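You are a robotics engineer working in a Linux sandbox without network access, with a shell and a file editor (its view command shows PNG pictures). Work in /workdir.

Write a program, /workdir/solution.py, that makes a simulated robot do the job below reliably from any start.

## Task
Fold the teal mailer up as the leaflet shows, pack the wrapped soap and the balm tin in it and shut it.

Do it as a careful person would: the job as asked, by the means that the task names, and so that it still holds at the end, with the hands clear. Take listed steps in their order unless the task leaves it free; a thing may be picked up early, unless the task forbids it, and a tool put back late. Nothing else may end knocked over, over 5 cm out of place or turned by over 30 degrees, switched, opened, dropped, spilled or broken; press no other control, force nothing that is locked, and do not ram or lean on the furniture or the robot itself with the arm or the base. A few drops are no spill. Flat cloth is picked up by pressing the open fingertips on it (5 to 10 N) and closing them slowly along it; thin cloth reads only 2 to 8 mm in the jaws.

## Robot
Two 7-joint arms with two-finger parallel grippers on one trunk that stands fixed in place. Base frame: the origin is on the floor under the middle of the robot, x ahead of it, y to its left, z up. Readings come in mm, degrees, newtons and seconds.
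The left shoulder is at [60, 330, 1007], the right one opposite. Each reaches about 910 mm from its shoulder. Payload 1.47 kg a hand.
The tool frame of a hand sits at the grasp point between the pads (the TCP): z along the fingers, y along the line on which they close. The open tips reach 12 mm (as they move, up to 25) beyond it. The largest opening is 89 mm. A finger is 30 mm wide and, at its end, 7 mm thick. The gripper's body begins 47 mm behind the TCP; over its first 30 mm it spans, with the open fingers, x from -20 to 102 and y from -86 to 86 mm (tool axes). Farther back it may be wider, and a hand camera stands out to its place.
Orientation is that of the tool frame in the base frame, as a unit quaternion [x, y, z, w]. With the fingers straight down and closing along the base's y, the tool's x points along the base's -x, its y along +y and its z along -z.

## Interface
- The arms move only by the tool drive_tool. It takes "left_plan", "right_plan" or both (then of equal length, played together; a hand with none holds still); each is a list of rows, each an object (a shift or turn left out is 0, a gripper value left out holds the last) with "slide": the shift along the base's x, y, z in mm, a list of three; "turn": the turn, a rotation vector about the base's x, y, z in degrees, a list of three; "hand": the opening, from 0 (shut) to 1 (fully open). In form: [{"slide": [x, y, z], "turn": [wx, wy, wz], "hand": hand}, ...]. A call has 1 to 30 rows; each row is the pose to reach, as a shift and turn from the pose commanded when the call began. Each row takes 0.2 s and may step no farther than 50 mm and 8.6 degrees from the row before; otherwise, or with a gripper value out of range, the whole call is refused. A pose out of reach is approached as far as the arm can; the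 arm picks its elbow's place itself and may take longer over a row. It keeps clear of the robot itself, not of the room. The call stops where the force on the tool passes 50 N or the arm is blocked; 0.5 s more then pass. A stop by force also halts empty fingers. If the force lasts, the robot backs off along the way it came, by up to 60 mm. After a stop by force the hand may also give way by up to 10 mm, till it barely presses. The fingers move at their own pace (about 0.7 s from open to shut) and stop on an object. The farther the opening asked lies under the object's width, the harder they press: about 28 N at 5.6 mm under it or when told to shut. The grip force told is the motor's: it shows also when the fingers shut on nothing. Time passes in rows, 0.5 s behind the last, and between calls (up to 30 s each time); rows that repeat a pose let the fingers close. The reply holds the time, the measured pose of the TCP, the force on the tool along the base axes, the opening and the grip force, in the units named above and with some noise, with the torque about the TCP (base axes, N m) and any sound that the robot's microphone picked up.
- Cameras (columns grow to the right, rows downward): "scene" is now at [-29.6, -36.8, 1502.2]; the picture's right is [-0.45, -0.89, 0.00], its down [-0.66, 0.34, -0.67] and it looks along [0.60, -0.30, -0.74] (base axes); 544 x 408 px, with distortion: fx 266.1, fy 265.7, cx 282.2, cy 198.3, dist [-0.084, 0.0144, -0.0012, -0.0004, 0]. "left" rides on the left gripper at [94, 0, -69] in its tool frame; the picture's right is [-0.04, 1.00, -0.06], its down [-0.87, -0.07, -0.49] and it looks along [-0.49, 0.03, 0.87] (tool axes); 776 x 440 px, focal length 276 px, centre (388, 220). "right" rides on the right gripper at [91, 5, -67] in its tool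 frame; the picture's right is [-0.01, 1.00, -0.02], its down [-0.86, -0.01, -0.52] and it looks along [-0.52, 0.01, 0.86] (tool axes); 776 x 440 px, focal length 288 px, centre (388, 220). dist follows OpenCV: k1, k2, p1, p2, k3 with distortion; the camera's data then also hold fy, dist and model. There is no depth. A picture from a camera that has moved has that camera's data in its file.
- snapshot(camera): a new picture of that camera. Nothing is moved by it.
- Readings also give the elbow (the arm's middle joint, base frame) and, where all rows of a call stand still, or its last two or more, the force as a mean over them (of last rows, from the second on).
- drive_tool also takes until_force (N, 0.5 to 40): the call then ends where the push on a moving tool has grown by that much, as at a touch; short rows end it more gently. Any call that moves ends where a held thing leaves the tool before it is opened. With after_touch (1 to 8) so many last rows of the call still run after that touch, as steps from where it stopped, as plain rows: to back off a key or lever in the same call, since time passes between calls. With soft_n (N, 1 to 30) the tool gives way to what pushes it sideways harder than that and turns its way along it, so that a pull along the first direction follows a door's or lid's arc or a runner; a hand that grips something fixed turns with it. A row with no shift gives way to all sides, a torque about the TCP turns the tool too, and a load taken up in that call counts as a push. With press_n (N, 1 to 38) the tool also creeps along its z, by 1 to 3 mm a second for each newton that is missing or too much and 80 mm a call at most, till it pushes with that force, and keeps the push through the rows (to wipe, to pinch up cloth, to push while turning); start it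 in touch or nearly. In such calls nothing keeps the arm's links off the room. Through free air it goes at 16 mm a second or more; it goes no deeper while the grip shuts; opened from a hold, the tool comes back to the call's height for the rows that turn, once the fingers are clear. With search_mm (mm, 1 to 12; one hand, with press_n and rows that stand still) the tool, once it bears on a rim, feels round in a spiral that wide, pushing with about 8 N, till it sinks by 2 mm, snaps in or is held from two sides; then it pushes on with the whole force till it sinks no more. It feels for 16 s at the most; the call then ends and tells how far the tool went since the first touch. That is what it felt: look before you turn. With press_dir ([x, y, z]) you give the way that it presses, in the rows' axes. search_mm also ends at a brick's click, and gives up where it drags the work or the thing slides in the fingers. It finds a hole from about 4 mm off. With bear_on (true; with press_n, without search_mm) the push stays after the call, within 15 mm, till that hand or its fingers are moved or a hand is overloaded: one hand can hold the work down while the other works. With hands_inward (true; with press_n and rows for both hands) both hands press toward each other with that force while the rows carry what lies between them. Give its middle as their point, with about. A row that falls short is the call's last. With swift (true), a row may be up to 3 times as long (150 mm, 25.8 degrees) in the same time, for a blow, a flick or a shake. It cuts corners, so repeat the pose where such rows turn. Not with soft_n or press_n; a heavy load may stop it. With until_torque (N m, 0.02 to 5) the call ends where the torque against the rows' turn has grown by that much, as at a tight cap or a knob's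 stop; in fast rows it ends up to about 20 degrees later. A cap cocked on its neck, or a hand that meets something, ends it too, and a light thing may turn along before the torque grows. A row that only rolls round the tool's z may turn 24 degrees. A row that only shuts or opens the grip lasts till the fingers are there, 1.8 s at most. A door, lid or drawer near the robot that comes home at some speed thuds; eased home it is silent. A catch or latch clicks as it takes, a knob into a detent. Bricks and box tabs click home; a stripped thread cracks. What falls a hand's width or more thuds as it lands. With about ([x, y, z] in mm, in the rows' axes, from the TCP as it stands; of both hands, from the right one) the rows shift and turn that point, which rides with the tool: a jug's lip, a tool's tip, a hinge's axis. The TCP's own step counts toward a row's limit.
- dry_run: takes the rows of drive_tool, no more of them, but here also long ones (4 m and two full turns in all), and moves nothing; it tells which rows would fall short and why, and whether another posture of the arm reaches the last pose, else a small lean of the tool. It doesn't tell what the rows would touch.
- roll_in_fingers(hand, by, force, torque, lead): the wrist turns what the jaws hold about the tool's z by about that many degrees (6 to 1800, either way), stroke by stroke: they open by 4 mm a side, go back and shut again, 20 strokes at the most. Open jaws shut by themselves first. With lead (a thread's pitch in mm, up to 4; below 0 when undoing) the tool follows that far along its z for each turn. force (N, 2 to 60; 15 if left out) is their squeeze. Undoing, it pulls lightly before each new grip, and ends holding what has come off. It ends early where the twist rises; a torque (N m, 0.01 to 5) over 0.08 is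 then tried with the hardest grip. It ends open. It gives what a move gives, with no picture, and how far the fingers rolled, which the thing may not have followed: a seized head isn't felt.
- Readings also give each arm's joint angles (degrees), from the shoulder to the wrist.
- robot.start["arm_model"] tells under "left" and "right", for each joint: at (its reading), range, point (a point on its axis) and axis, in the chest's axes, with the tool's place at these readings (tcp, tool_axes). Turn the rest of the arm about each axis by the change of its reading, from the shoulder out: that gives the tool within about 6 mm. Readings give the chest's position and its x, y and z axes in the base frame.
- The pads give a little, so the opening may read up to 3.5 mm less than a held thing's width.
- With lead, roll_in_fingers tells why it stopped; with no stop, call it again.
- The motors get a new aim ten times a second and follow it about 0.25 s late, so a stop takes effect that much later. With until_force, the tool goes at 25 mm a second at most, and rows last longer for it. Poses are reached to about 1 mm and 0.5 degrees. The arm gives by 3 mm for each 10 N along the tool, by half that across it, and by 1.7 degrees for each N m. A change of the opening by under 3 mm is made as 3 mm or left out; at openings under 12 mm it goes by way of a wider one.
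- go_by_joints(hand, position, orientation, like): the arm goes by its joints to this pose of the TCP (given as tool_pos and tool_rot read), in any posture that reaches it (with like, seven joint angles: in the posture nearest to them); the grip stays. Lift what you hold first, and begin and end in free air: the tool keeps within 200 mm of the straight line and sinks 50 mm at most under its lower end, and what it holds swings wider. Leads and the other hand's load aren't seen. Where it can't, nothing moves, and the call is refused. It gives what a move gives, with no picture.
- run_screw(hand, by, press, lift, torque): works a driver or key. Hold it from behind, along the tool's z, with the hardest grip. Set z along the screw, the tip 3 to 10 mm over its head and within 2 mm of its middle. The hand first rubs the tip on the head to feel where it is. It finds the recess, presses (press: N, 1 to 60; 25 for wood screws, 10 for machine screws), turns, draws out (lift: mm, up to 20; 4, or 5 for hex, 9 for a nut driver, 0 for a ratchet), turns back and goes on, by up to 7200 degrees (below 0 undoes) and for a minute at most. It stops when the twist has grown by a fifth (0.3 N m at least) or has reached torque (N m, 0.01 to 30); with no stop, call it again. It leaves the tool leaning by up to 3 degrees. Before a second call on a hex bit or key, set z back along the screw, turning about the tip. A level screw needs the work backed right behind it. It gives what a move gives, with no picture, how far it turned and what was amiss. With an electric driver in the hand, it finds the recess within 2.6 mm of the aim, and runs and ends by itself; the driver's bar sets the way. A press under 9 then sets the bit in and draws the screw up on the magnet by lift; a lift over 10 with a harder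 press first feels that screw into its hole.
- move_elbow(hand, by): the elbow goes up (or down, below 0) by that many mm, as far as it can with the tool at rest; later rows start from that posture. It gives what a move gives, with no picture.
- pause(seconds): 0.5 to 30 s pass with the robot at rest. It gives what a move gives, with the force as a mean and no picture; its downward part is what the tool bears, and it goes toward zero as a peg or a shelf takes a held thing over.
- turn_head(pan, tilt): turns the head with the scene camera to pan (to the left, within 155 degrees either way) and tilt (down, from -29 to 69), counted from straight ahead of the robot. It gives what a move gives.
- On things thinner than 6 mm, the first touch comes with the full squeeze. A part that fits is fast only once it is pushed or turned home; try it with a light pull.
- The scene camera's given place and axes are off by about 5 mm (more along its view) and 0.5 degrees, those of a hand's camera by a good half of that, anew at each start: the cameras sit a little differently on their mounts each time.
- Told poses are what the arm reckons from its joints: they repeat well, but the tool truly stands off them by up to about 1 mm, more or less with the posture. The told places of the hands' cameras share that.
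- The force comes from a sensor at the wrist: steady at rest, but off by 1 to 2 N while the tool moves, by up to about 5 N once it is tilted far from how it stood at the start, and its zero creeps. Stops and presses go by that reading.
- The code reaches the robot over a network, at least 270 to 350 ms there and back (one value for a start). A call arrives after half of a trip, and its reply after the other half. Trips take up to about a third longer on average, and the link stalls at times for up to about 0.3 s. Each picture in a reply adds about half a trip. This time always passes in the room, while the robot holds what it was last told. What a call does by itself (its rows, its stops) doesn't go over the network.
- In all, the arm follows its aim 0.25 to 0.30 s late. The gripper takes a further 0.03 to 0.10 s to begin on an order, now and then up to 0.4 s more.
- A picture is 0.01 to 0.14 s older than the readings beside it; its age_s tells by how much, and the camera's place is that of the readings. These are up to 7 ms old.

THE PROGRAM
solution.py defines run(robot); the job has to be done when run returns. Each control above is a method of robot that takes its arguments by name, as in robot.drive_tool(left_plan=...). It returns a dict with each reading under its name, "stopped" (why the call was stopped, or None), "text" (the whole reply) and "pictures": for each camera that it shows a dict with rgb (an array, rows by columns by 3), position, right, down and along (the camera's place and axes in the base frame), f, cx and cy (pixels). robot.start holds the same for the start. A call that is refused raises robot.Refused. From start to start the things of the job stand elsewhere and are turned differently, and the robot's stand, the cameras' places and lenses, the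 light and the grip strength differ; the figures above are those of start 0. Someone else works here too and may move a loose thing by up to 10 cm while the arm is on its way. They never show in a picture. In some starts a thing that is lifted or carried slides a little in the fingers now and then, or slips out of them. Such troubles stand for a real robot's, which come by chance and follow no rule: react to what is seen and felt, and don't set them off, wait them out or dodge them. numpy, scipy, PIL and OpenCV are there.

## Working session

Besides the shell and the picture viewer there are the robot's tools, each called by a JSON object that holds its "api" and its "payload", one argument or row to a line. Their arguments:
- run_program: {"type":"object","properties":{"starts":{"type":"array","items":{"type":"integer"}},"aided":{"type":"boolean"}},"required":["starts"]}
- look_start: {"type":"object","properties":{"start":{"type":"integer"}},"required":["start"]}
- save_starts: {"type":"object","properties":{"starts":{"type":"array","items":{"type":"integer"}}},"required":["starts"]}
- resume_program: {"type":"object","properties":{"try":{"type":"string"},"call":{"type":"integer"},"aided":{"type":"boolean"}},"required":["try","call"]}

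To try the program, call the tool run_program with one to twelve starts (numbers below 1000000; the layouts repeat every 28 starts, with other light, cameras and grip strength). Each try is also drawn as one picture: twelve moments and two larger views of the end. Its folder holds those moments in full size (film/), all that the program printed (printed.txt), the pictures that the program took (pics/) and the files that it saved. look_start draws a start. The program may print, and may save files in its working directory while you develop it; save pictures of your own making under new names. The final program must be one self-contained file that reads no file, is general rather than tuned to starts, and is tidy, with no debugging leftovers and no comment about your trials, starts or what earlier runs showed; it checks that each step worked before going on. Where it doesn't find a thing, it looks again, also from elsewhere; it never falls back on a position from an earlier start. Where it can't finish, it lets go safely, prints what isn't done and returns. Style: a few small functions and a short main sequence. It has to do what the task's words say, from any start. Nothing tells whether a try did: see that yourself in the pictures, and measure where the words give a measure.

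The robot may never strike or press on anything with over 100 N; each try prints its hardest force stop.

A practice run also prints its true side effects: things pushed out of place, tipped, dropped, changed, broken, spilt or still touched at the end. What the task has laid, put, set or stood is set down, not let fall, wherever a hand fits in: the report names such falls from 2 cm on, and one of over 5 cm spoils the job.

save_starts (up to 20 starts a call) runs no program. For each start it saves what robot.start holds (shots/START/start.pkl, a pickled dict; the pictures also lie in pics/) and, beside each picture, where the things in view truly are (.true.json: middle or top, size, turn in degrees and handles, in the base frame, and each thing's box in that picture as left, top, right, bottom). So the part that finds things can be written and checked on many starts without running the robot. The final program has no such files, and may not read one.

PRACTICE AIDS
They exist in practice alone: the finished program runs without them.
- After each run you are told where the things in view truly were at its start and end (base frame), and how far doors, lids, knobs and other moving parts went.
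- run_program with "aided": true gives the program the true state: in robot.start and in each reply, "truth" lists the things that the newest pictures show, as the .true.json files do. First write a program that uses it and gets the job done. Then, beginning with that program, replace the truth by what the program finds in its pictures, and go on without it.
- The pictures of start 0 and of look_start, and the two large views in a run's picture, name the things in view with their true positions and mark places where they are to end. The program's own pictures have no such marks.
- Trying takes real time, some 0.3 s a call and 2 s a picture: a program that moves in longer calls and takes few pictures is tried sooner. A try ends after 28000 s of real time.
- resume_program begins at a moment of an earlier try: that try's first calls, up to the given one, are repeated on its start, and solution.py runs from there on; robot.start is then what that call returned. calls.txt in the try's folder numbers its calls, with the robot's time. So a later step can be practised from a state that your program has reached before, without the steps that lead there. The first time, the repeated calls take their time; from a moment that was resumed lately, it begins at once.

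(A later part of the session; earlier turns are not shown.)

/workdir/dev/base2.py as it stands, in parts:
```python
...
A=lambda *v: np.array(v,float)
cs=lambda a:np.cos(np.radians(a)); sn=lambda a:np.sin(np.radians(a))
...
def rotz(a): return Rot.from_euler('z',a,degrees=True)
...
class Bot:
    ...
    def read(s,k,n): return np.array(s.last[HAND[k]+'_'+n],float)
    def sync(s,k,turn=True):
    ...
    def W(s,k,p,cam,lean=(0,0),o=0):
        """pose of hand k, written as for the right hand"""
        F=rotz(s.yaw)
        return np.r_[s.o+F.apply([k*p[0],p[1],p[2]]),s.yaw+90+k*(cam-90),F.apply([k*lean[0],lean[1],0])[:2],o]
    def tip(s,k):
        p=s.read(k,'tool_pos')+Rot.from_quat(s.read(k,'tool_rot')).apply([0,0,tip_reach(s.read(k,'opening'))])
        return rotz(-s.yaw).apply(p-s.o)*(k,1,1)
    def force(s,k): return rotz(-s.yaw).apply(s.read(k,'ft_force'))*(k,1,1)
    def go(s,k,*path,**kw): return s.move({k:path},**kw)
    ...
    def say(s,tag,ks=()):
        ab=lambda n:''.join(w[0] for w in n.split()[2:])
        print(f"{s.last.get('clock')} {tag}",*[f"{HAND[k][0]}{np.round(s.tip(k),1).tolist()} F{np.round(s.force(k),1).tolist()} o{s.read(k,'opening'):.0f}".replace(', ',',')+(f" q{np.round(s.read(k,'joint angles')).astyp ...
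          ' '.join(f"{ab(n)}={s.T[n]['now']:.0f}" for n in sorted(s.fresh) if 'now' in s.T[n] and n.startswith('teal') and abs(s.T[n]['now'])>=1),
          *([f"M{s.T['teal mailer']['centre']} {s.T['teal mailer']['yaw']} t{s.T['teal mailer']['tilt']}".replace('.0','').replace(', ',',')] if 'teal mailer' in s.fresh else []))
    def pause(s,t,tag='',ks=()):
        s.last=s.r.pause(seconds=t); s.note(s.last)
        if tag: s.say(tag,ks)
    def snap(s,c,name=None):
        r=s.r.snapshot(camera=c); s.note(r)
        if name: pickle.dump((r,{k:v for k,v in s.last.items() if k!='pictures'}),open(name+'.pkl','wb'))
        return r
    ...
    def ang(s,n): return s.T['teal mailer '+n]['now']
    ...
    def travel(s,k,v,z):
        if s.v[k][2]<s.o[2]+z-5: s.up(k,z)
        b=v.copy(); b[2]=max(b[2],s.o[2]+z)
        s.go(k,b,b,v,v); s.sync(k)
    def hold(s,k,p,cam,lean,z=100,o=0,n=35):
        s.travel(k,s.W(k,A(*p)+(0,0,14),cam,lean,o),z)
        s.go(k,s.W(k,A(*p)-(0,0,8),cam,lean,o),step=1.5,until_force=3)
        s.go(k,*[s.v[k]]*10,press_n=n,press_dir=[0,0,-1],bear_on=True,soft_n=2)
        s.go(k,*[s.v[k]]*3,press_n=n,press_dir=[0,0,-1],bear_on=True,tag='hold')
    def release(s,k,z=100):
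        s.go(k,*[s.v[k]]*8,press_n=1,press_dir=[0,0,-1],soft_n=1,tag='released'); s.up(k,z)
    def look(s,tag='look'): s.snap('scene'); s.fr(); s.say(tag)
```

{"api": "resume_program", "payload": {
  "try": "024_start16",
  "call": 14,
  "aided": true
}}

```text
start 16: the program ran to its end; ended at 68 s after 19 calls; force stops 0; side effects: gift box is still touched; picture: runs/031_start16/film.png
truly, at the start (base frame, mm): teal mailer middle [493.0, -183.0, 734.0], turned -96.0 degrees; wrapped soap middle [441.0, -495.0, 742.0], turned 11.0 degrees; teal mailer inside top [497.0, -184.0, 736.0], turned -96.0 degrees; balm tin middle [528.0, -449.0, 742.0], turned -9.0 degrees; teal mailer left front ear middle [422.0, -60.0, 734.0], turned to -0.0 degrees (shut 90.0, open 0.0); teal mailer left outer wall middle [507.0, -61.0, 734.0], turned to -0.0 degrees (shut 90.0, open 0.0); teal mailer left wall top middle [510.0, -28.0, 734.0], turned to 0.0 degrees (shut 90.0, open 0.0); teal mailer left inner wall middle [514.0, 4.0, 734.0], turned to 0.0 degrees (shut 90.0, open 0.0); teal mailer front wall middle [408.0, -174.0, 734.0], turned to 0.0 degrees (shut 90.0, open 0.0); teal mailer left back ear middle [590.0, -78.0, 734.0], turned to 0.0 degrees (shut 90.0, open 0.0); teal mailer back wall middle [579.0, -193.0, 734.0], turned to -0.0 degrees (shut 90.0, open 0.0); scrap tin middle [518.0, 116.0, 746.0], turned -140.0 degrees; teal mailer right inner wall middle [473.0, -370.0, 734.0], turned to 0.0 degrees (shut 90.0, open 0.0); teal mailer right front ear middle [396.0, -288.0, 734.0], turned to -0.0 degrees (shut 90.0, open 0.0); teal mailer left lid wing middle [675.0, -99.0, 734.0], turned to 0.0 degrees (shut 90.0, open 0.0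); teal mailer right outer wall middle [480.0, -305.0, 734.0], turned to -0.0 degrees (shut 90.0, open 0.0)
truly, at the end (base frame, mm): teal mailer middle [494.0, -183.0, 734.0], turned -96.0 degrees; wrapped soap middle [441.0, -495.0, 742.0], turned 11.0 degrees; teal mailer inside top [498.0, -184.0, 736.0], turned -96.0 degrees; balm tin middle [528.0, -449.0, 742.0], turned -9.0 degrees; teal mailer back wall middle [579.0, -193.0, 734.0], turned to 0.0 degrees (shut 90.0, open 0.0); teal mailer right outer wall middle [480.0, -305.0, 734.0], turned to 0.0 degrees (shut 90.0, open 0.0); teal mailer left back ear middle [590.0, -78.0, 734.0], turned to 0.0 degrees (shut 90.0, open 0.0); teal mailer front wall middle [408.0, -174.0, 734.0], turned to 0.0 degrees (shut 90.0, open 0.0); teal mailer right back ear middle [565.0, -307.0, 734.0], turned to 0.0 degrees (shut 90.0, open 0.0); teal mailer left outer wall middle [507.0, -61.0, 734.0], turned to 0.0 degrees (shut 90.0, open 0.0); teal mailer right wall top middle [477.0, -338.0, 734.0], turned to -0.0 degrees (shut 90.0, open 0.0); teal mailer right front ear middle [397.0, -288.0, 734.0], turned to 0.0 degrees (shut 90.0, open 0.0); teal mailer left wall top middle [511.0, -28.0, 734.0], turned to -0.0 degrees (shut 90.0, open 0.0); teal mailer lid middle [663.0, -202.0, 734.0], turned to -0.0 degrees (shut 90.0, open 0.0); teal mailer right inner wall middle [473.0, -370.0, 734.0], turned to -0.0 degrees (shut 90.0, open 0.0); teal mailer left lid wing middle [675.0, -99.0, 734.0], turned to 0.0 degrees (shut 90.0, open 0.0)
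truly, parts that move: teal mailer left front ear turns from 90 (shut) to 0 (open) degrees: -0 at the start, -0 to -0 on the way, 0 at the end; teal mailer left outer wall turns from 90 (shut) to 0 (open) degrees: -0 at the start, -0 to -0 on the way, 0 at the end; teal mailer left wall top turns from 90 (shut) to 0 (open) degrees: 0 at the start, 0 to 0 on the way, -0 at the end; teal mailer left inner wall turns from 90 (shut) to 0 (open) degrees: 0 at the start, 0 to 0 on the way, -0 at the end; teal mailer front wall turns from 90 (shut) to 0 (open) degrees: 0 at the start, 0 to 0 on the way, 0 at the end; teal mailer left back ear turns from 90 (shut) to 0 (open) degrees: 0 at the start, 0 to 0 on the way, 0 at the end; teal mailer back wall turns from 90 (shut) to 0 (open) degrees: -0 at the start, -0 to -0 on the way, 0 at the end; teal mailer right inner wall turns from 90 (shut) to 0 (open) degrees: 0 at the start, 0 to 0 on the way, -0 at the end
28.4 look  M[494,-183,734] -96 t0
30.3 hold r[34.8,-0.5,4.4] F[1.0,-3.2,38.2] o0  M[494,-183,734] -96 t0
48.0 table l[34.5,-107.4,2.1] F[0.2,0.1,0.2] o30  M[494,-183,734] -96 t0
49.2 free l[35.9,-103.9,2.1] F[0.0,0.1,0.7] o30  M[494,-183,734] -96 t0
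52.1 press l[33.8,-92.3,4.1] F[0.5,-3.2,5.4] o30  M[494,-183,734] -96 t0
53.7 lift l[36.0,-85.3,4.6] F[0.2,0.1,0.2] o30  M[494,-183,734] -96 t0
55.5 lift l[35.5,-69.3,8.0] F[0.1,0.2,0.3] o30  M[494,-183,734] -96 t0
57.3 lift l[35.4,-52.9,11.1] F[-0.0,0.0,0.1] o30  M[494,-183,734] -96 t0
59.2 lift l[35.3,-37.0,13.5] F[0.1,-0.0,0.2] o30  M[494,-183,734] -96 t0
61.0 lift l[35.0,-19.9,17.0] F[-0.1,0.3,0.2] o30  M[494,-183,734] -96 t0
62.8 lift l[35.0,-3.7,20.0] F[0.2,0.1,0.0] o30  M[494,-183,734] -96 t0
64.7 lift l[35.0,13.2,22.7] F[0.1,-0.1,0.1] o30  M[494,-183,734] -96 t0
66.5 lift l[35.4,30.7,25.7] F[-0.2,0.0,0.2] o30  M[494,-183,734] -96 t0
68.3 lift l[35.1,47.7,28.4] F[-0.4,0.4,0.1] o30  M[494,-183,734] -96 t0
```

```bash
cd /workdir && sed -n 20,25p runs/031_start16/calls.txt; cat > dev/e1.py <<'E'
def run(robot):
    b=Bot(robot); b.look(); W=b.W
    k=-1; P=lambda y,z:W(k,(35,y+15,z+15*sn(4)),0,(0,-4),30)
    Y=rotz(b.yaw).apply([0,1,0]); kw=dict(press_n=6,press_dir=Y.tolist(),bear_on=True); dn=dict(press_n=3,press_dir=[0,0,-1],bear_on=True)
    b.go(k,*[b.v[k]]*4,**dn,tag='down')
    for j in range(3): b.go(k,b.v[k]+np.r_[Y*4,0,0,0,0],step=1,**dn,tag='slide')
    b.go(k,*[b.v[k]]*6,**kw,tag='press')
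    for j in range(9):
        b.go(k,b.v[k]+np.r_[Y*j*.25,0,0,0,0]+A(0,0,3,0,0,0,0),step=.75,**kw,tag='lift')
        if abs(b.force(k)[1])<1: break
E
cat dev/kin.py dev/base2.py dev/e1.py > solution.py
```

```text
20 42.7 s drive_tool
21 45.1 s drive_tool
22 48.0 s drive_tool
23 49.2 s drive_tool
24 52.1 s drive_tool
25 53.7 s drive_tool
```

{"api": "resume_program", "payload": {
  "try": "031_start16",
  "call": 22,
  "aided": true
}}

```text
start 16: the program ran to its end; ended at 59 s after 7 calls; force stops 0; side effects: gift box is still touched; gift box front is still touched; picture: runs/032_start16/film.png
truly, at the start (base frame, mm): teal mailer middle [493.0, -183.0, 734.0], turned -96.0 degrees; wrapped soap middle [441.0, -495.0, 742.0], turned 11.0 degrees; teal mailer inside top [497.0, -184.0, 736.0], turned -96.0 degrees; balm tin middle [528.0, -449.0, 742.0], turned -9.0 degrees; teal mailer left front ear middle [422.0, -60.0, 734.0], turned to -0.0 degrees (shut 90.0, open 0.0); teal mailer left outer wall middle [507.0, -61.0, 734.0], turned to -0.0 degrees (shut 90.0, open 0.0); teal mailer left wall top middle [510.0, -28.0, 734.0], turned to 0.0 degrees (shut 90.0, open 0.0); teal mailer left inner wall middle [514.0, 4.0, 734.0], turned to 0.0 degrees (shut 90.0, open 0.0); teal mailer front wall middle [408.0, -174.0, 734.0], turned to 0.0 degrees (shut 90.0, open 0.0); teal mailer left back ear middle [590.0, -78.0, 734.0], turned to 0.0 degrees (shut 90.0, open 0.0); teal mailer back wall middle [579.0, -193.0, 734.0], turned to -0.0 degrees (shut 90.0, open 0.0); scrap tin middle [518.0, 116.0, 746.0], turned -140.0 degrees; teal mailer right inner wall middle [473.0, -370.0, 734.0], turned to 0.0 degrees (shut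 90.0, open 0.0); teal mailer right front ear middle [396.0, -288.0, 734.0], turned to -0.0 degrees (shut 90.0, open 0.0); teal mailer left lid wing middle [675.0, -99.0, 734.0], turned to 0.0 degrees (shut 90.0, open 0.0); teal mailer right outer wall middle [480.0, -305.0, 734.0], turned to -0.0 degrees (shut 90.0, open 0.0)
truly, at the end (base frame, mm): teal mailer middle [494.0, -183.0, 734.0], turned -96.0 degrees; wrapped soap middle [441.0, -495.0, 742.0], turned 11.0 degrees; teal mailer inside top [498.0, -184.0, 736.0], turned -96.0 degrees; balm tin middle [528.0, -449.0, 742.0], turned -9.0 degrees; teal mailer front wall middle [408.0, -174.0, 735.0], turned to 1.0 degrees (shut 90.0, open 0.0); teal mailer right outer wall middle [480.0, -305.0, 734.0], turned to 0.0 degrees (shut 90.0, open 0.0); teal mailer left front ear middle [422.0, -60.0, 735.0], turned to 0.0 degrees (shut 90.0, open 0.0); teal mailer back wall middle [579.0, -193.0, 734.0], turned to 0.0 degrees (shut 90.0, open 0.0); teal mailer right back ear middle [565.0, -307.0, 734.0], turned to 0.0 degrees (shut 90.0, open 0.0); teal mailer right wall top middle [477.0, -338.0, 734.0], turned to -0.0 degrees (shut 90.0, open 0.0); teal mailer right front ear middle [397.0, -288.0, 735.0], turned to 0.0 degrees (shut 90.0, open 0.0); teal mailer left outer wall middle [507.0, -61.0, 734.0], turned to 0.0 degrees (shut 90.0, open 0.0); teal mailer right inner wall middle [473.0, -370.0, 734.0], turned to -0.0 degrees (shut 90.0, open 0.0); teal mailer left wall top middle [511.0, -28.0, 734.0], turned to -0.0 degrees (shut 90.0, open 0.0); teal mailer lid middle [663.0, -202.0, 734.0], turned to -0.0 degrees (shut 90.0, open 0.0); teal mailer left back ear middle [590.0, -78.0, 734.0], turned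 to 0.0 degrees (shut 90.0, open 0.0)
truly, parts that move: teal mailer left front ear turns from 90 (shut) to 0 (open) degrees: -0 at the start, -0 to -0 on the way, 0 at the end; teal mailer left outer wall turns from 90 (shut) to 0 (open) degrees: -0 at the start, -0 to -0 on the way, 0 at the end; teal mailer left wall top turns from 90 (shut) to 0 (open) degrees: 0 at the start, 0 to 0 on the way, -0 at the end; teal mailer left inner wall turns from 90 (shut) to 0 (open) degrees: 0 at the start, 0 to 0 on the way, 0 at the end; teal mailer front wall turns from 90 (shut) to 0 (open) degrees: 0 at the start, 0 to 1 on the way, 1 at the end; teal mailer left back ear turns from 90 (shut) to 0 (open) degrees: 0 at the start, 0 to 0 on the way, 0 at the end; teal mailer back wall turns from 90 (shut) to 0 (open) degrees: -0 at the start, -0 to -0 on the way, 0 at the end; teal mailer right inner wall turns from 90 (shut) to 0 (open) degrees: 0 at the start, 0 to 0 on the way, -0 at the end
48.0 look  M[494,-183,734] -96 t0
50.1 down l[34.1,-106.4,1.6] F[1.6,-0.3,3.3] o30  M[494,-183,734] -96 t0
51.9 slide l[34.1,-103.9,1.6] F[0.4,-1.3,3.6] o30  M[494,-183,734] -96 t0
53.7 slide l[34.2,-100.6,1.6] F[-0.5,-2.5,2.6] o30  M[494,-183,734] -96 t0
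55.5 slide l[34.2,-100.0,1.3] F[0.4,-7.0,3.2] o31  M[494,-183,734] -96 t0
57.6 press l[34.3,-100.0,1.4] F[0.4,-5.4,2.7] o31  M[494,-183,734] -96 t0
   ! stopped in row 4 (left hand): the held thing left the tool; the commanded pose is now the measured one
59.3 EXIT l[34.5,-100.2,2.5] F[-0.7,-0.8,0.8] o30 q[73,37,-20,104,15,39,130] fw=1 M[494,-183,734] -96 t0
```

```bash
cd /workdir && cat > dev/e1.py <<'E'
def shift(v,d): return v+np.r_[d,0,0,0,0]
def run(robot):
    b=Bot(robot); b.look(); W=b.W
    k=1; P=lambda y,z,l=0:W(k,(104,y+15,z),75,(l,0))
    Y=rotz(b.yaw).apply([0,1,0]); dn=dict(press_n=3,press_dir=[0,0,-1],bear_on=True)
    b.travel(k,P(218,6),50)
    b.go(k,P(218,-6),step=1,until_force=2,tag='table'); z0=b.tip(k)[2]
    b.go(k,b.v[k],b.v[k],shift(b.v[k],-Y*13),step=1,**dn,tag='slide')
    for j in range(3):
        f=b.force(k)[1]
        if f>8.5: break
        b.go(k,shift(b.v[k],-Y*(10-f)*.8),step=.7,**dn,tag='slide')
    arc=lambda a,d=0,l=0:P(56.5+153*cs(a)+1.5*sn(a),z0+153*sn(a)-d,l)
    for a in range(0,30,5): b.go(k,b.v[k]+arc(a+5)-arc(a),step=2,tag='lift')
    b.pause(3,'wait',[k])
    b.go(k,shift(arc(10),12*Y),step=10,tag='rel'); b.sync(k); b.look()
    if b.ang('back wall')<1: return
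    b.go(k,P(218,3),P(214,3),step=5)
    b.go(k,P(205,3),step=2,tag='press')
    for a in range(0,30,15): b.go(k,*[b.v[k]+arc(a+j)-arc(a) for j in(5,10,15)],step=3,tag='lift')
    b.go(k,*[arc(a,14,(a-35)/2) for a in range(40,66,5)],step=5,tag='65')
    b.go(k,*[arc(a,14,15) for a in range(70,86,5)],step=8,tag='85')
    b.pause(3,'wait',[k,-1])
    b.go(k,*[arc(a,14,15) for a in range(80,44,-5)],P(215,90),step=20,tag='rel'); b.look()
E
cat dev/kin.py dev/base2.py dev/e1.py > solution.py
```

```text
(no output)
```

{"api": "resume_program", "payload": {
  "try": "028_start16",
  "call": 54,
  "aided": true
}}

```text
start 16: the program ran to its end; ended at 166 s after 22 calls; force stops 0; side effects: gift box is still touched; picture: runs/033_start16/film.png
truly, at the start (base frame, mm): teal mailer middle [493.0, -183.0, 734.0], turned -96.0 degrees; wrapped soap middle [441.0, -495.0, 742.0], turned 11.0 degrees; teal mailer inside top [497.0, -184.0, 736.0], turned -96.0 degrees; balm tin middle [528.0, -449.0, 742.0], turned -9.0 degrees; teal mailer left front ear middle [422.0, -60.0, 734.0], turned to -0.0 degrees (shut 90.0, open 0.0); teal mailer left outer wall middle [507.0, -61.0, 734.0], turned to -0.0 degrees (shut 90.0, open 0.0); teal mailer left wall top middle [510.0, -28.0, 734.0], turned to 0.0 degrees (shut 90.0, open 0.0); teal mailer left inner wall middle [514.0, 4.0, 734.0], turned to 0.0 degrees (shut 90.0, open 0.0); teal mailer front wall middle [408.0, -174.0, 734.0], turned to 0.0 degrees (shut 90.0, open 0.0); teal mailer left back ear middle [590.0, -78.0, 734.0], turned to 0.0 degrees (shut 90.0, open 0.0); teal mailer back wall middle [579.0, -193.0, 734.0], turned to -0.0 degrees (shut 90.0, open 0.0); scrap tin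 middle [518.0, 116.0, 746.0], turned -140.0 degrees; teal mailer right inner wall middle [473.0, -370.0, 734.0], turned to 0.0 degrees (shut 90.0, open 0.0); teal mailer right front ear middle [396.0, -288.0, 734.0], turned to -0.0 degrees (shut 90.0, open 0.0); teal mailer left lid wing middle [675.0, -99.0, 734.0], turned to 0.0 degrees (shut 90.0, open 0.0); teal mailer right outer wall middle [480.0, -305.0, 734.0], turned to -0.0 degrees (shut 90.0, open 0.0)
truly, at the end (base frame, mm): teal mailer middle [488.0, -184.0, 734.0], turned -98.0 degrees; wrapped soap middle [441.0, -495.0, 742.0], turned 11.0 degrees; teal mailer inside top [492.0, -185.0, 736.0], turned -98.0 degrees; balm tin middle [528.0, -449.0, 742.0], turned -9.0 degrees; teal mailer back wall middle [570.0, -196.0, 749.0], turned to 30.1 degrees (shut 90.0, open 0.0); teal mailer left outer wall middle [506.0, -62.0, 734.0], turned to 0.0 degrees (shut 90.0, open 0.0); teal mailer front wall middle [428.0, -175.0, 763.0], turned to 82.2 degrees (shut 90.0, open 0.0); teal mailer right lid wing middle [618.0, -308.0, 804.0], turned to 1.4 degrees (shut 90.0, open 0.0); teal mailer left back ear middle [585.0, -82.0, 748.0], turned to 0.0 degrees (shut 90.0, open 0.0); teal mailer tuck flap middle [690.0, -213.0, 860.0], turned to 0.0 degrees (shut 90.0, open 0.0); teal mailer left front ear middle [445.0, -62.0, 762.0], turned to -0.8 degrees (shut 90.0, open 0.0); teal mailer left wall top middle [511.0, -30.0, 734.0], turned to -0.0 degrees (shut 90.0, open 0.0); teal mailer lid middle [633.0, -205.0, 803.0], turned to 14.8 degrees (shut 90.0, open 0.0); teal mailer left lid wing middle [649.0, -103.0, 803.0], turned to 0.0 degrees (shut 90.0, open 0.0); teal mailer left inner wall middle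 [515.0, 2.0, 734.0], turned to -0.0 degrees (shut 90.0, open 0.0); teal mailer right outer wall middle [471.0, -306.0, 734.0], turned to 0.1 degrees (shut 90.0, open 0.0)
truly, parts that move: teal mailer left front ear turns from 90 (shut) to 0 (open) degrees: -0 at the start, -0.8 to -0 on the way, -0.8 at the end; teal mailer left outer wall turns from 90 (shut) to 0 (open) degrees: -0 at the start, -0 to -0 on the way, 0 at the end; teal mailer left wall top turns from 90 (shut) to 0 (open) degrees: 0 at the start, 0 to 0 on the way, -0 at the end; teal mailer left inner wall turns from 90 (shut) to 0 (open) degrees: 0 at the start, 0 to 0 on the way, -0 at the end; teal mailer front wall turns from 90 (shut) to 0 (open) degrees: 0 at the start, 0 to 82.3 on the way, 82.2 at the end; teal mailer left back ear turns from 90 (shut) to 0 (open) degrees: 0 at the start, 0 to 0 on the way, 0 at the end; teal mailer back wall turns from 90 (shut) to 0 (open) degrees: -0 at the start, -0 to 63.9 on the way, 30.1 at the end; teal mailer right inner wall turns from 90 (shut) to 0 (open) degrees: 0 at the start, 0 to 0 on the way, 0 at the end
110.0 look fw=82 M[491,-185,734] -97 t0
115.6 table r[104.1,233.4,-0.1] F[0.3,0.7,1.3] o0 fw=82 M[491,-185,734] -97 t0
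119.5 slide r[105.6,224.2,0.0] F[0.9,8.8,1.9] o0 fw=82 M[489,-184,734] -98 t0
121.8 lift r[105.9,223.0,10.4] F[1.4,8.1,-0.3] o0 bw=2 fw=82 l=2 rlw=2 M[489,-184,734] -98 t0
124.0 lift r[106.3,221.5,23.7] F[1.4,9.1,0.3] o0 bw=5 fw=82 l=5 rlw=4 M[489,-184,734] -98 t0
126.2 lift r[106.4,218.7,36.3] F[1.6,8.0,0.5] o0 bw=8 fw=82 l=8 rlw=5 M[489,-184,734] -98 t0
128.5 lift r[106.3,214.6,49.5] F[1.6,7.8,0.9] o0 bw=11 fw=82 l=11 rlw=6 M[489,-184,734] -98 t0
130.7 lift r[106.5,209.5,61.2] F[1.4,6.8,0.9] o0 bw=14 fw=82 l=13 rlw=6 M[489,-184,734] -98 t0
132.9 lift r[106.4,203.5,73.6] F[1.7,6.8,1.1] o0 bw=18 fw=82 l=15 rlw=7 M[489,-184,734] -98 t0
136.7 wait r[106.5,203.4,73.6] F[1.5,6.6,1.5] o0 bw=18 fw=82 l=15 rlw=7 M[489,-184,734] -98 t0
138.8 rel r[101.8,230.2,21.9] F[0.5,0.6,0.1] o0 bw=3 fw=82 l=-1 rlw=1 M[489,-184,734] -98 t0
138.8 look bw=3 fw=82 l=-1 rlw=1 M[489,-184,734] -98 t0
143.8 press r[105.6,225.7,6.2] F[0.7,8.8,0.8] o0 bw=4 fw=82 l=-1 rlw=1 M[488,-184,734] -98 t0
147.6 lift r[105.9,218.8,43.6] F[1.1,5.2,0.0] o0 bw=13 fw=82 l=6 rlw=3 M[488,-184,734] -98 t0
151.4 lift r[106.0,202.2,79.6] F[1.7,3.5,0.1] o0 bw=24 fw=82 l=11 rlw=5 M[488,-184,734] -98 t0
155.9 65 r[104.9,138.5,124.3] F[1.1,3.0,1.1] o0 bw=41 fw=82 l=34 rlw=8 M[488,-184,734] -98 t0
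158.3 85 r[105.0,87.2,137.9] F[0.6,1.9,1.1] o0 bw=63 fw=82 l=32 rlw=8 M[488,-184,734] -98 t0
162.1 wait r[104.9,87.2,137.7] F[0.8,1.9,1.4] o0 l[35.1,24.9,6.1] F[3.9,-4.2,35.9] o0 bw=64 fw=82 l=32 rlw=8 M[488,-184,734] -98 t0
165.2 rel r[104.4,230.7,89.4] F[0.4,0.5,0.0] o0 bw=30 fw=82 l=15 rlw=1 M[488,-184,734] -98 t0
165.2 look bw=30 fw=82 l=15 rlw=1 M[488,-184,734] -98 t0
```

```bash
cd /workdir
cat > dev/steps.py <<'E'
def shift(v,d): return v+np.r_[d,0,0,0,0]
DOWN=dict(press_dir=[0,0,-1],bear_on=True)
class Flap:
    def __init__(s,b,k,hinge,out,R,cam,lean=(0,0)):
        s.b,s.k,s.h,s.u,s.R,s.cam,s.lean=b,k,A(*hinge,0),A(*out,0),R,cam,A(*lean); s.z0=0; s.off=0
    def at(s,x,z,l=0): return s.b.W(s.k,s.h+s.u*(x+15+s.off)+(0,0,z+s.z0),s.cam,s.lean*l)
    def pose(s,a,d,pre):
        x,z=(s.R*cs(a),s.R*sn(a)-d) if a<=90 else ((s.R-d)*cs(a),(s.R-d)*sn(a))
        return s.at(x+1.5*sn(a)-pre,max(z+1.5*(1-cs(a)),min(d,1)),np.clip((a-35)/25,0,1))
    def pry(s,N,top):
        b,k=s.b,s.k; u=s.at(1,0)[:3]-s.at(0,0)[:3]
        b.travel(k,s.at(s.R+8,6),80)
        b.go(k,s.at(s.R+8,-6),step=1,until_force=2)
        b.go(k,b.v[k],b.v[k],shift(b.v[k],-u*(8+N*.5)),step=1,press_n=3,**DOWN,tag='slide')
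        for j in range(3):
            f=b.force(k)@s.u
            if f>N-1: break
            b.go(k,shift(b.v[k],-u*(N+1-f)*.7),step=.7,press_n=3,**DOWN,tag='slide')
        s.z0=b.tip(k)[2]; s.off=(b.tip(k)-s.h)@s.u-15-s.R
        for a0 in (0,top/2): b.go(k,*[b.v[k]+s.pose(a,0,0)-s.pose(a0,0,0) for a in a0+np.linspace(0,top/2,14)[1:]],tag='pry')
        b.pause(3)
        b.go(k,s.at(s.R+16,s.R*sn(top/2)),s.at(s.R+16,8),step=10); b.sync(k); b.say('let go')
    def swing(s,a0,a1,d,pre,step=None,tag='swing'):
        aa=np.linspace(a0,a1,int(abs(a1-a0)/3)+2)
        s.b.go(s.k,*[s.pose(a,d,np.interp(a,(15,50),(pre,2))) for a in aa],step=step or s.R/15,tag=tag)
def back(b):
    f=Flap(b,1,(104,56.5),(0,1),153,75,(15,0))
    f.pry(8,34)
    b.go(1,f.at(f.R+5,1),step=3); f.swing(1,45,5,6); f.swing(45,88,5,6); b.pause(3)
    b.go(1,*[f.pose(a,5,0) for a in range(80,39,-10)],f.at(165,85),step=25,tag='rel')
    b.release(-1); b.hold(-1,(185,0,3),270,(15,-15)); b.look()
    f.off=0
    b.travel(1,f.at(160,50),50)
    f.swing(36,90,32,2); f.swing(90,125,32,2)
    for a in (130,135,140,145): f.swing(a-5,a,32,2)
    b.pause(8,'held',[1])
    b.go(1,*[f.pose(a,32,0) for a in range(140,59,-10)],step=25,tag='rel'); b.look()
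def run(robot):
    b=Bot(robot); b.look(); back(b)
E
cat dev/kin.py dev/base2.py dev/steps.py > solution.py
```

```text
(no output)
```

{"api": "resume_program", "payload": {
  "try": "028_start16",
  "call": 54,
  "aided": true
}}

```text
start 16: the program ran to its end; ended at 194 s after 30 calls; force stops 0; side effects: gift box left inner is still touched; picture: runs/034_start16/film.png
truly, at the start (base frame, mm): teal mailer middle [493.0, -183.0, 734.0], turned -96.0 degrees; wrapped soap middle [441.0, -495.0, 742.0], turned 11.0 degrees; teal mailer inside top [497.0, -184.0, 736.0], turned -96.0 degrees; balm tin middle [528.0, -449.0, 742.0], turned -9.0 degrees; teal mailer left front ear middle [422.0, -60.0, 734.0], turned to -0.0 degrees (shut 90.0, open 0.0); teal mailer left outer wall middle [507.0, -61.0, 734.0], turned to -0.0 degrees (shut 90.0, open 0.0); teal mailer left wall top middle [510.0, -28.0, 734.0], turned to 0.0 degrees (shut 90.0, open 0.0); teal mailer left inner wall middle [514.0, 4.0, 734.0], turned to 0.0 degrees (shut 90.0, open 0.0); teal mailer front wall middle [408.0, -174.0, 734.0], turned to 0.0 degrees (shut 90.0, open 0.0); teal mailer left back ear middle [590.0, -78.0, 734.0], turned to 0.0 degrees (shut 90.0, open 0.0); teal mailer back wall middle [579.0, -193.0, 734.0], turned to -0.0 degrees (shut 90.0, open 0.0); scrap tin middle [518.0, 116.0, 746.0], turned -140.0 degrees; teal mailer right inner wall middle [473.0, -370.0, 734.0], turned to 0.0 degrees (shut 90.0, open 0.0); teal mailer right front ear middle [396.0, -288.0, 734.0], turned to -0.0 degrees (shut 90.0, open 0.0); teal mailer left lid wing middle [675.0, -99.0, 734.0], turned to 0.0 degrees (shut 90.0, open 0.0); teal mailer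 right outer wall middle [480.0, -305.0, 734.0], turned to -0.0 degrees (shut 90.0, open 0.0)
truly, at the end (base frame, mm): teal mailer middle [481.0, -179.0, 734.0], turned -99.0 degrees; wrapped soap middle [441.0, -495.0, 742.0], turned 11.0 degrees; teal mailer inside top [485.0, -180.0, 736.0], turned -99.0 degrees; balm tin middle [528.0, -449.0, 742.0], turned -9.0 degrees; teal mailer left inner wall middle [511.0, 7.0, 734.0], turned to 0.5 degrees (shut 90.0, open 0.0); teal mailer left wall top middle [506.0, -25.0, 734.0], turned to -0.4 degrees (shut 90.0, open 0.0); teal mailer left outer wall middle [500.0, -58.0, 734.0], turned to 0.0 degrees (shut 90.0, open 0.0); teal mailer right lid wing middle [533.0, -293.0, 848.0], turned to 1.5 degrees (shut 90.0, open 0.0); teal mailer left front ear middle [439.0, -56.0, 762.0], turned to -0.8 degrees (shut 90.0, open 0.0); teal mailer left back ear middle [560.0, -76.0, 762.0], turned to -0.9 degrees (shut 90.0, open 0.0); scrap tin middle [518.0, 116.0, 746.0], turned -140.0 degrees; teal mailer right back ear middle [524.0, -302.0, 762.0], turned to -0.9 degrees (shut 90.0, open 0.0); teal mailer lid middle [550.0, -190.0, 847.0], turned to 5.3 degrees (shut 90.0, open 0.0); teal mailer left lid wing middle [566.0, -88.0, 848.0], turned to 0.0 degrees (shut 90.0, open 0.0); teal mailer tuck flap middle [555.0, -191.0, 928.0], turned to 1.4 degrees (shut 90.0, open 0.0); teal mailer back wall middle [541.0, -189.0, 764.0], turned to 80.8 degrees (shut 90.0, open 0.0)
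truly, parts that move: teal mailer left front ear turns from 90 (shut) to 0 (open) degrees: -0 at the start, -0.8 to -0 on the way, -0.8 at the end; teal mailer left outer wall turns from 90 (shut) to 0 (open) degrees: -0 at the start, -0 to 0.8 on the way, 0 at the end; teal mailer left wall top turns from 90 (shut) to 0 (open) degrees: 0 at the start, -0.4 to 0 on the way, -0.4 at the end; teal mailer left inner wall turns from 90 (shut) to 0 (open) degrees: 0 at the start, 0 to 0.5 on the way, 0.5 at the end; teal mailer front wall turns from 90 (shut) to 0 (open) degrees: 0 at the start, 0 to 82.3 on the way, 82.2 at the end; teal mailer left back ear turns from 90 (shut) to 0 (open) degrees: 0 at the start, -5.3 to 0 on the way, -0.9 at the end; teal mailer back wall turns from 90 (shut) to 0 (open) degrees: -0 at the start, -0 to 84.4 on the way, 80.8 at the end; teal mailer right inner wall turns from 90 (shut) to 0 (open) degrees: 0 at the start, 0 to 0 on the way, 0 at the end
110.0 look fw=82 M[491,-185,734] -97 t0
119.5 slide r[105.1,225.8,-0.4] F[0.7,8.3,2.2] o0 fw=82 M[490,-185,734] -97 t0
123.0 pry r[105.9,217.7,42.7] F[1.3,7.0,0.9] o0 bw=10 fw=82 l=9 rlw=6 M[489,-184,734] -98 t0
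126.4 pry r[105.9,198.4,83.5] F[1.0,6.3,1.7] o0 bw=21 fw=82 l=16 rlw=7 M[489,-184,734] -98 t0
133.0 let go bw=5 fw=82 l=2 rlw=1 M[489,-184,734] -98 t0
139.5 swing r[104.2,180.7,102.9] F[0.7,2.4,-0.6] o0 bw=34 fw=82 l=15 rlw=3 M[489,-184,734] -98 t0
143.6 swing r[103.6,78.5,148.4] F[0.6,1.9,-0.6] o0 bw=78 fw=82 l=14 rlw=5 M[489,-184,734] -98 t0
150.5 rel r[104.2,239.0,84.9] F[0.6,1.0,0.1] o0 bw=38 fw=82 l=5 rlw=1 M[489,-185,734] -98 t0
152.9 released l[41.0,17.5,6.6] F[-0.6,1.0,2.6] o0 bw=37 fw=82 l=4 rlw=1 M[484,-179,734] -98 t0
164.5 hold l[183.8,1.7,5.9] F[1.7,-1.9,35.2] o0 fw=82 l=4 rlw=1 M[485,-180,734] -98 t0
164.5 look fw=82 l=4 rlw=1 M[485,-180,734] -98 t0
172.4 swing r[102.7,67.7,116.4] F[0.5,2.0,-0.3] o0 bw=84 l=10 rlw=5 tf=1 M[481,-179,736] -99 t1
175.9 swing r[102.7,-2.3,95.1] F[0.5,1.2,0.5] o0 l=10 rlw=5 M[481,-179,734] -99 t0
177.3 swing r[103.2,-10.6,89.7] F[1.2,0.7,0.2] o0 l=10 rlw=5 M[481,-179,734] -99 t0
178.8 swing r[102.7,-18.3,82.3] F[0.2,1.2,0.2] o0 l=10 rlw=5 M[481,-179,734] -99 t0
180.2 swing r[102.8,-25.3,75.0] F[1.1,1.7,1.4] o0 l=11 rlw=6 M[481,-179,734] -99 t0
181.6 swing r[103.2,-31.6,66.5] F[2.0,2.4,1.4] o0 lbe=-3 l=15 rbe=-3 rlw=9 M[481,-179,734] -99 t0
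190.4 held r[102.9,-32.1,66.3] F[1.8,1.4,1.8] o0 lbe=-5 l=14 rbe=-5 rlw=9 M[481,-179,734] -99 t0
193.7 rel r[103.2,145.6,95.6] F[0.8,0.0,0.2] o0 bw=81 l=5 rlw=2 tf=1 M[481,-179,734] -99 t0
193.7 look bw=81 l=5 rlw=2 tf=1 M[481,-179,734] -99 t0
```

```bash
cd /workdir && tail -1 runs/034_start16/calls.txt; python3 - <<'E'
p='/workdir/dev/steps.py'; t=open(p).read()
t=t[:t.index('def run(')]
t+='''def ear(b,k,e,top=135):
    P=lambda a,z=20:b.W(k,(105+30*cs(a),e*(60-30*sn(a)+11*np.clip((90-a)/15,-1,1)),z),0,(25,0))
    b.go(k,b.W(k,(175,e*90,75),0,(25,0)),b.W(k,(130,e*90,20),0,(25,0)),b.W(k,(125,e*88,20),0,(25,0)),tag='behind'); b.sync(k)
    b.go(k,*[P(a) for a in range(0,91,10)],step=6,tag='90')
    b.go(k,*[P(a) for a in range(100,121,10)],step=6,tag='120')
    for a in range(125,top+1,5): b.go(k,P(a),tag=f'{a}')
    b.pause(6,'held',[k])
    b.go(k,P(100),b.W(k,(150,e*15,25),0,(25,0)),b.W(k,(175,e*15,75),0,(25,0)),step=20,tag='rel')
'''
open(p,'w').write(t)
open('/workdir/dev/e1.py','w').write('''def run(robot):
    b=Bot(robot); b.look()
    b.go(1,b.W(1,(190,150,110),0,(25,0)))
    b.release(-1); b.hold(-1,(35,-5,3),270,(15,-10)); b.look()
    b.go(1,b.W(1,(190,60,110),0,(25,0))); b.snap('right'); b.verbose=True; b.say('',[1,-1]); b.verbose=False
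    ear(b,1,1,145); ear(b,1,-1,135); b.snap('right'); b.look()
''')
E
cat > mk.sh <<'E'
cd /workdir; cat dev/kin.py dev/base2.py dev/steps.py dev/e1.py > solution.py
E
sh mk.sh
```

```text
84 193.9 s snapshot
```

{"api": "resume_program", "payload": {
  "try": "034_start16",
  "call": 84,
  "aided": true
}}

```text
start 16: the program ran to its end; ended at 258 s after 31 calls; force stops 0; side effects: gift box is still touched; picture: runs/035_start16/film.png
truly, at the start (base frame, mm): teal mailer middle [493.0, -183.0, 734.0], turned -96.0 degrees; wrapped soap middle [441.0, -495.0, 742.0], turned 11.0 degrees; teal mailer inside top [497.0, -184.0, 736.0], turned -96.0 degrees; balm tin middle [528.0, -449.0, 742.0], turned -9.0 degrees; teal mailer left front ear middle [422.0, -60.0, 734.0], turned to -0.0 degrees (shut 90.0, open 0.0); teal mailer left outer wall middle [507.0, -61.0, 734.0], turned to -0.0 degrees (shut 90.0, open 0.0); teal mailer left wall top middle [510.0, -28.0, 734.0], turned to 0.0 degrees (shut 90.0, open 0.0); teal mailer left inner wall middle [514.0, 4.0, 734.0], turned to 0.0 degrees (shut 90.0, open 0.0); teal mailer front wall middle [408.0, -174.0, 734.0], turned to 0.0 degrees (shut 90.0, open 0.0); teal mailer left back ear middle [590.0, -78.0, 734.0], turned to 0.0 degrees (shut 90.0, open 0.0); teal mailer back wall middle [579.0, -193.0, 734.0], turned to -0.0 degrees (shut 90.0, open 0.0); scrap tin middle [518.0, 116.0, 746.0], turned -140.0 degrees; teal mailer right inner wall middle [473.0, -370.0, 734.0], turned to 0.0 degrees (shut 90.0, open 0.0); teal mailer right front ear middle [396.0, -288.0, 734.0], turned to -0.0 degrees (shut 90.0, open 0.0); teal mailer left lid wing middle [675.0, -99.0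, 734.0], turned to 0.0 degrees (shut 90.0, open 0.0); teal mailer right outer wall middle [480.0, -305.0, 734.0], turned to -0.0 degrees (shut 90.0, open 0.0)
truly, at the end (base frame, mm): teal mailer middle [477.0, -174.0, 734.0], turned -99.0 degrees; wrapped soap middle [441.0, -495.0, 742.0], turned 11.0 degrees; teal mailer inside top [481.0, -175.0, 736.0], turned -99.0 degrees; balm tin middle [528.0, -449.0, 742.0], turned -9.0 degrees; teal mailer front wall middle [416.0, -165.0, 763.0], turned to 80.6 degrees (shut 90.0, open 0.0); teal mailer back wall middle [537.0, -184.0, 764.0], turned to 81.2 degrees (shut 90.0, open 0.0); teal mailer left outer wall middle [496.0, -53.0, 734.0], turned to 0.1 degrees (shut 90.0, open 0.0); teal mailer left front ear middle [434.0, -51.0, 762.0], turned to -0.8 degrees (shut 90.0, open 0.0); teal mailer right inner wall middle [447.0, -360.0, 734.0], turned to -0.0 degrees (shut 90.0, open 0.0); teal mailer left back ear middle [555.0, -71.0, 762.0], turned to -0.9 degrees (shut 90.0, open 0.0); teal mailer right wall top middle [452.0, -328.0, 734.0], turned to 0.3 degrees (shut 90.0, open 0.0); teal mailer right lid wing middle [513.0, -277.0, 849.0], turned to 52.4 degrees (shut 90.0, open 0.0); teal mailer right front ear middle [424.0, -265.0, 766.0], turned to 71.0 degrees (shut 90.0, open 0.0); teal mailer right outer wall middle [457.0, -296.0, 734.0], turned to -0.0 degrees (shut 90.0, open 0.0); teal mailer lid middle [545.0, -185.0, 847.0], turned to 5.3 degrees (shut 90.0, open 0.0); teal mailer left wall top middle [502.0, -21.0, 734.0], turned to -0.0 degrees (shut 90.0, open 0.0)
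truly, parts that move: teal mailer left front ear turns from 90 (shut) to 0 (open) degrees: -0 at the start, -0.8 to -0 on the way, -0.8 at the end; teal mailer left outer wall turns from 90 (shut) to 0 (open) degrees: -0 at the start, -0 to 0.8 on the way, 0.1 at the end; teal mailer left wall top turns from 90 (shut) to 0 (open) degrees: 0 at the start, -0.4 to 0 on the way, -0 at the end; teal mailer left inner wall turns from 90 (shut) to 0 (open) degrees: 0 at the start, 0 to 0.5 on the way, 0 at the end; teal mailer front wall turns from 90 (shut) to 0 (open) degrees: 0 at the start, 0 to 87 on the way, 80.6 at the end; teal mailer left back ear turns from 90 (shut) to 0 (open) degrees: 0 at the start, -5.3 to 0 on the way, -0.9 at the end; teal mailer back wall turns from 90 (shut) to 0 (open) degrees: -0 at the start, -0 to 92.9 on the way, 81.2 at the end; teal mailer right inner wall turns from 90 (shut) to 0 (open) degrees: 0 at the start, 0 to 0 on the way, -0 at the end
193.9 look bw=81 l=5 rlw=2 tf=1 M[481,-179,734] -99 t0
200.0 released l[183.0,-2.4,6.8] F[-0.6,0.8,1.4] o0 bw=80 fw=82 rlw=2 M[477,-175,734] -98 t0
211.9 hold l[34.1,-3.5,4.5] F[3.1,-1.2,34.9] o0 bw=79 fw=82 l=5 rlw=2 M[478,-177,734] -98 t0
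211.9 look bw=79 fw=82 l=5 rlw=2 M[478,-177,734] -98 t0
214.0  r[189.9,60.3,110.5] F[0.9,0.1,0.2] o0 q[-9,8,-8,126,32,54,60] l[32.5,0.3,4.6] F[3.2,-0.9,35.0] o0 q[28,40,20,106,-9,20,-139] bw=79 fw=82 l=5 rlw=2 M[478,-177,734] -98 t0
216.6 behind r[124.8,87.6,19.9] F[0.6,0.5,0.1] o0 bw=81 fw=82 l=5 rlw=2 M[478,-177,734] -98 t0
220.4 90 r[116.1,37.1,23.0] F[15.7,9.3,0.9] o0 bw=93 fw=82 l=8 rbe=54 rlw=24 M[476,-176,734] -100 t0
222.1 120 r[92.0,23.3,21.4] F[4.6,-0.2,2.0] o0 bw=93 fw=82 l=8 rbe=124 rlw=77 M[474,-175,734] -100 t0
223.1 125 r[89.5,24.6,21.0] F[4.5,-0.5,2.2] o0 bw=92 fw=82 l=8 rbe=131 rlw=84 M[474,-175,734] -100 t0
224.2 130 r[88.0,26.2,21.1] F[5.2,-1.0,2.3] o0 bw=91 fw=82 l=8 rbe=136 rlw=87 M[474,-175,734] -100 t0
225.2 135 r[86.3,27.9,21.1] F[7.1,-1.6,1.9] o0 bw=91 fw=82 l=8 rbe=141 rlw=89 M[474,-175,734] -100 t0
226.2 140 r[85.7,29.2,21.4] F[8.4,-1.7,1.4] o0 bw=90 fw=82 l=8 rbe=144 rlw=90 M[475,-175,734] -100 t0
227.3 145 r[84.1,32.9,21.7] F[8.6,-0.7,1.5] o0 bw=90 fw=82 l=8 rbe=144 rlw=90 M[477,-174,734] -99 t0
234.1 held r[84.0,33.1,21.6] F[8.3,-0.1,1.1] o0 bw=90 fw=82 l=8 rbe=144 rlw=91 M[477,-174,734] -99 t0
236.5 rel r[175.2,15.7,75.6] F[0.8,-0.1,-0.5] o0 bw=81 fw=82 l=5 rbe=85 rlw=52 M[477,-174,734] -99 t0
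238.9 behind r[124.9,-87.0,20.2] F[1.0,0.0,0.0] o0 bw=81 fw=82 l=5 rbe=85 M[477,-174,734] -99 t0
242.8 90 r[105.0,-30.4,20.8] F[1.2,-0.0,0.2] o0 bw=81 fw=87 l=5 rbe=85 rfe=85 rlw=52 M[477,-174,734] -99 t0
244.4 120 r[90.2,-23.2,21.2] F[1.8,0.7,0.4] o0 bw=81 fw=85 l=5 rbe=85 rfe=110 rlw=52 M[477,-174,734] -99 t0
245.5 125 r[87.5,-24.5,20.1] F[1.5,0.5,0.5] o0 bw=81 fw=84 l=5 rbe=85 rfe=114 rlw=52 M[477,-174,734] -99 t0
246.5 130 r[85.9,-26.5,20.3] F[1.3,0.5,0.5] o0 bw=81 fw=82 l=5 rbe=85 rfe=118 rlw=52 M[477,-174,734] -99 t0
247.5 135 r[84.3,-28.2,20.1] F[1.4,1.2,0.5] o0 bw=81 fw=81 l=5 rbe=85 rfe=121 rlw=52 M[477,-174,734] -99 t0
254.3 held r[84.4,-28.2,20.1] F[1.5,0.7,0.5] o0 bw=81 fw=81 l=5 rbe=85 rfe=121 rlw=52 M[477,-174,734] -99 t0
256.6 rel r[175.2,-15.3,75.3] F[0.7,0.1,-0.5] o0 bw=81 fw=81 l=5 rfe=71 rlw=52 M[477,-174,734] -99 t0
256.6 look bw=81 fw=81 l=5 rfe=71 rlw=52 M[477,-174,734] -99 t0
```

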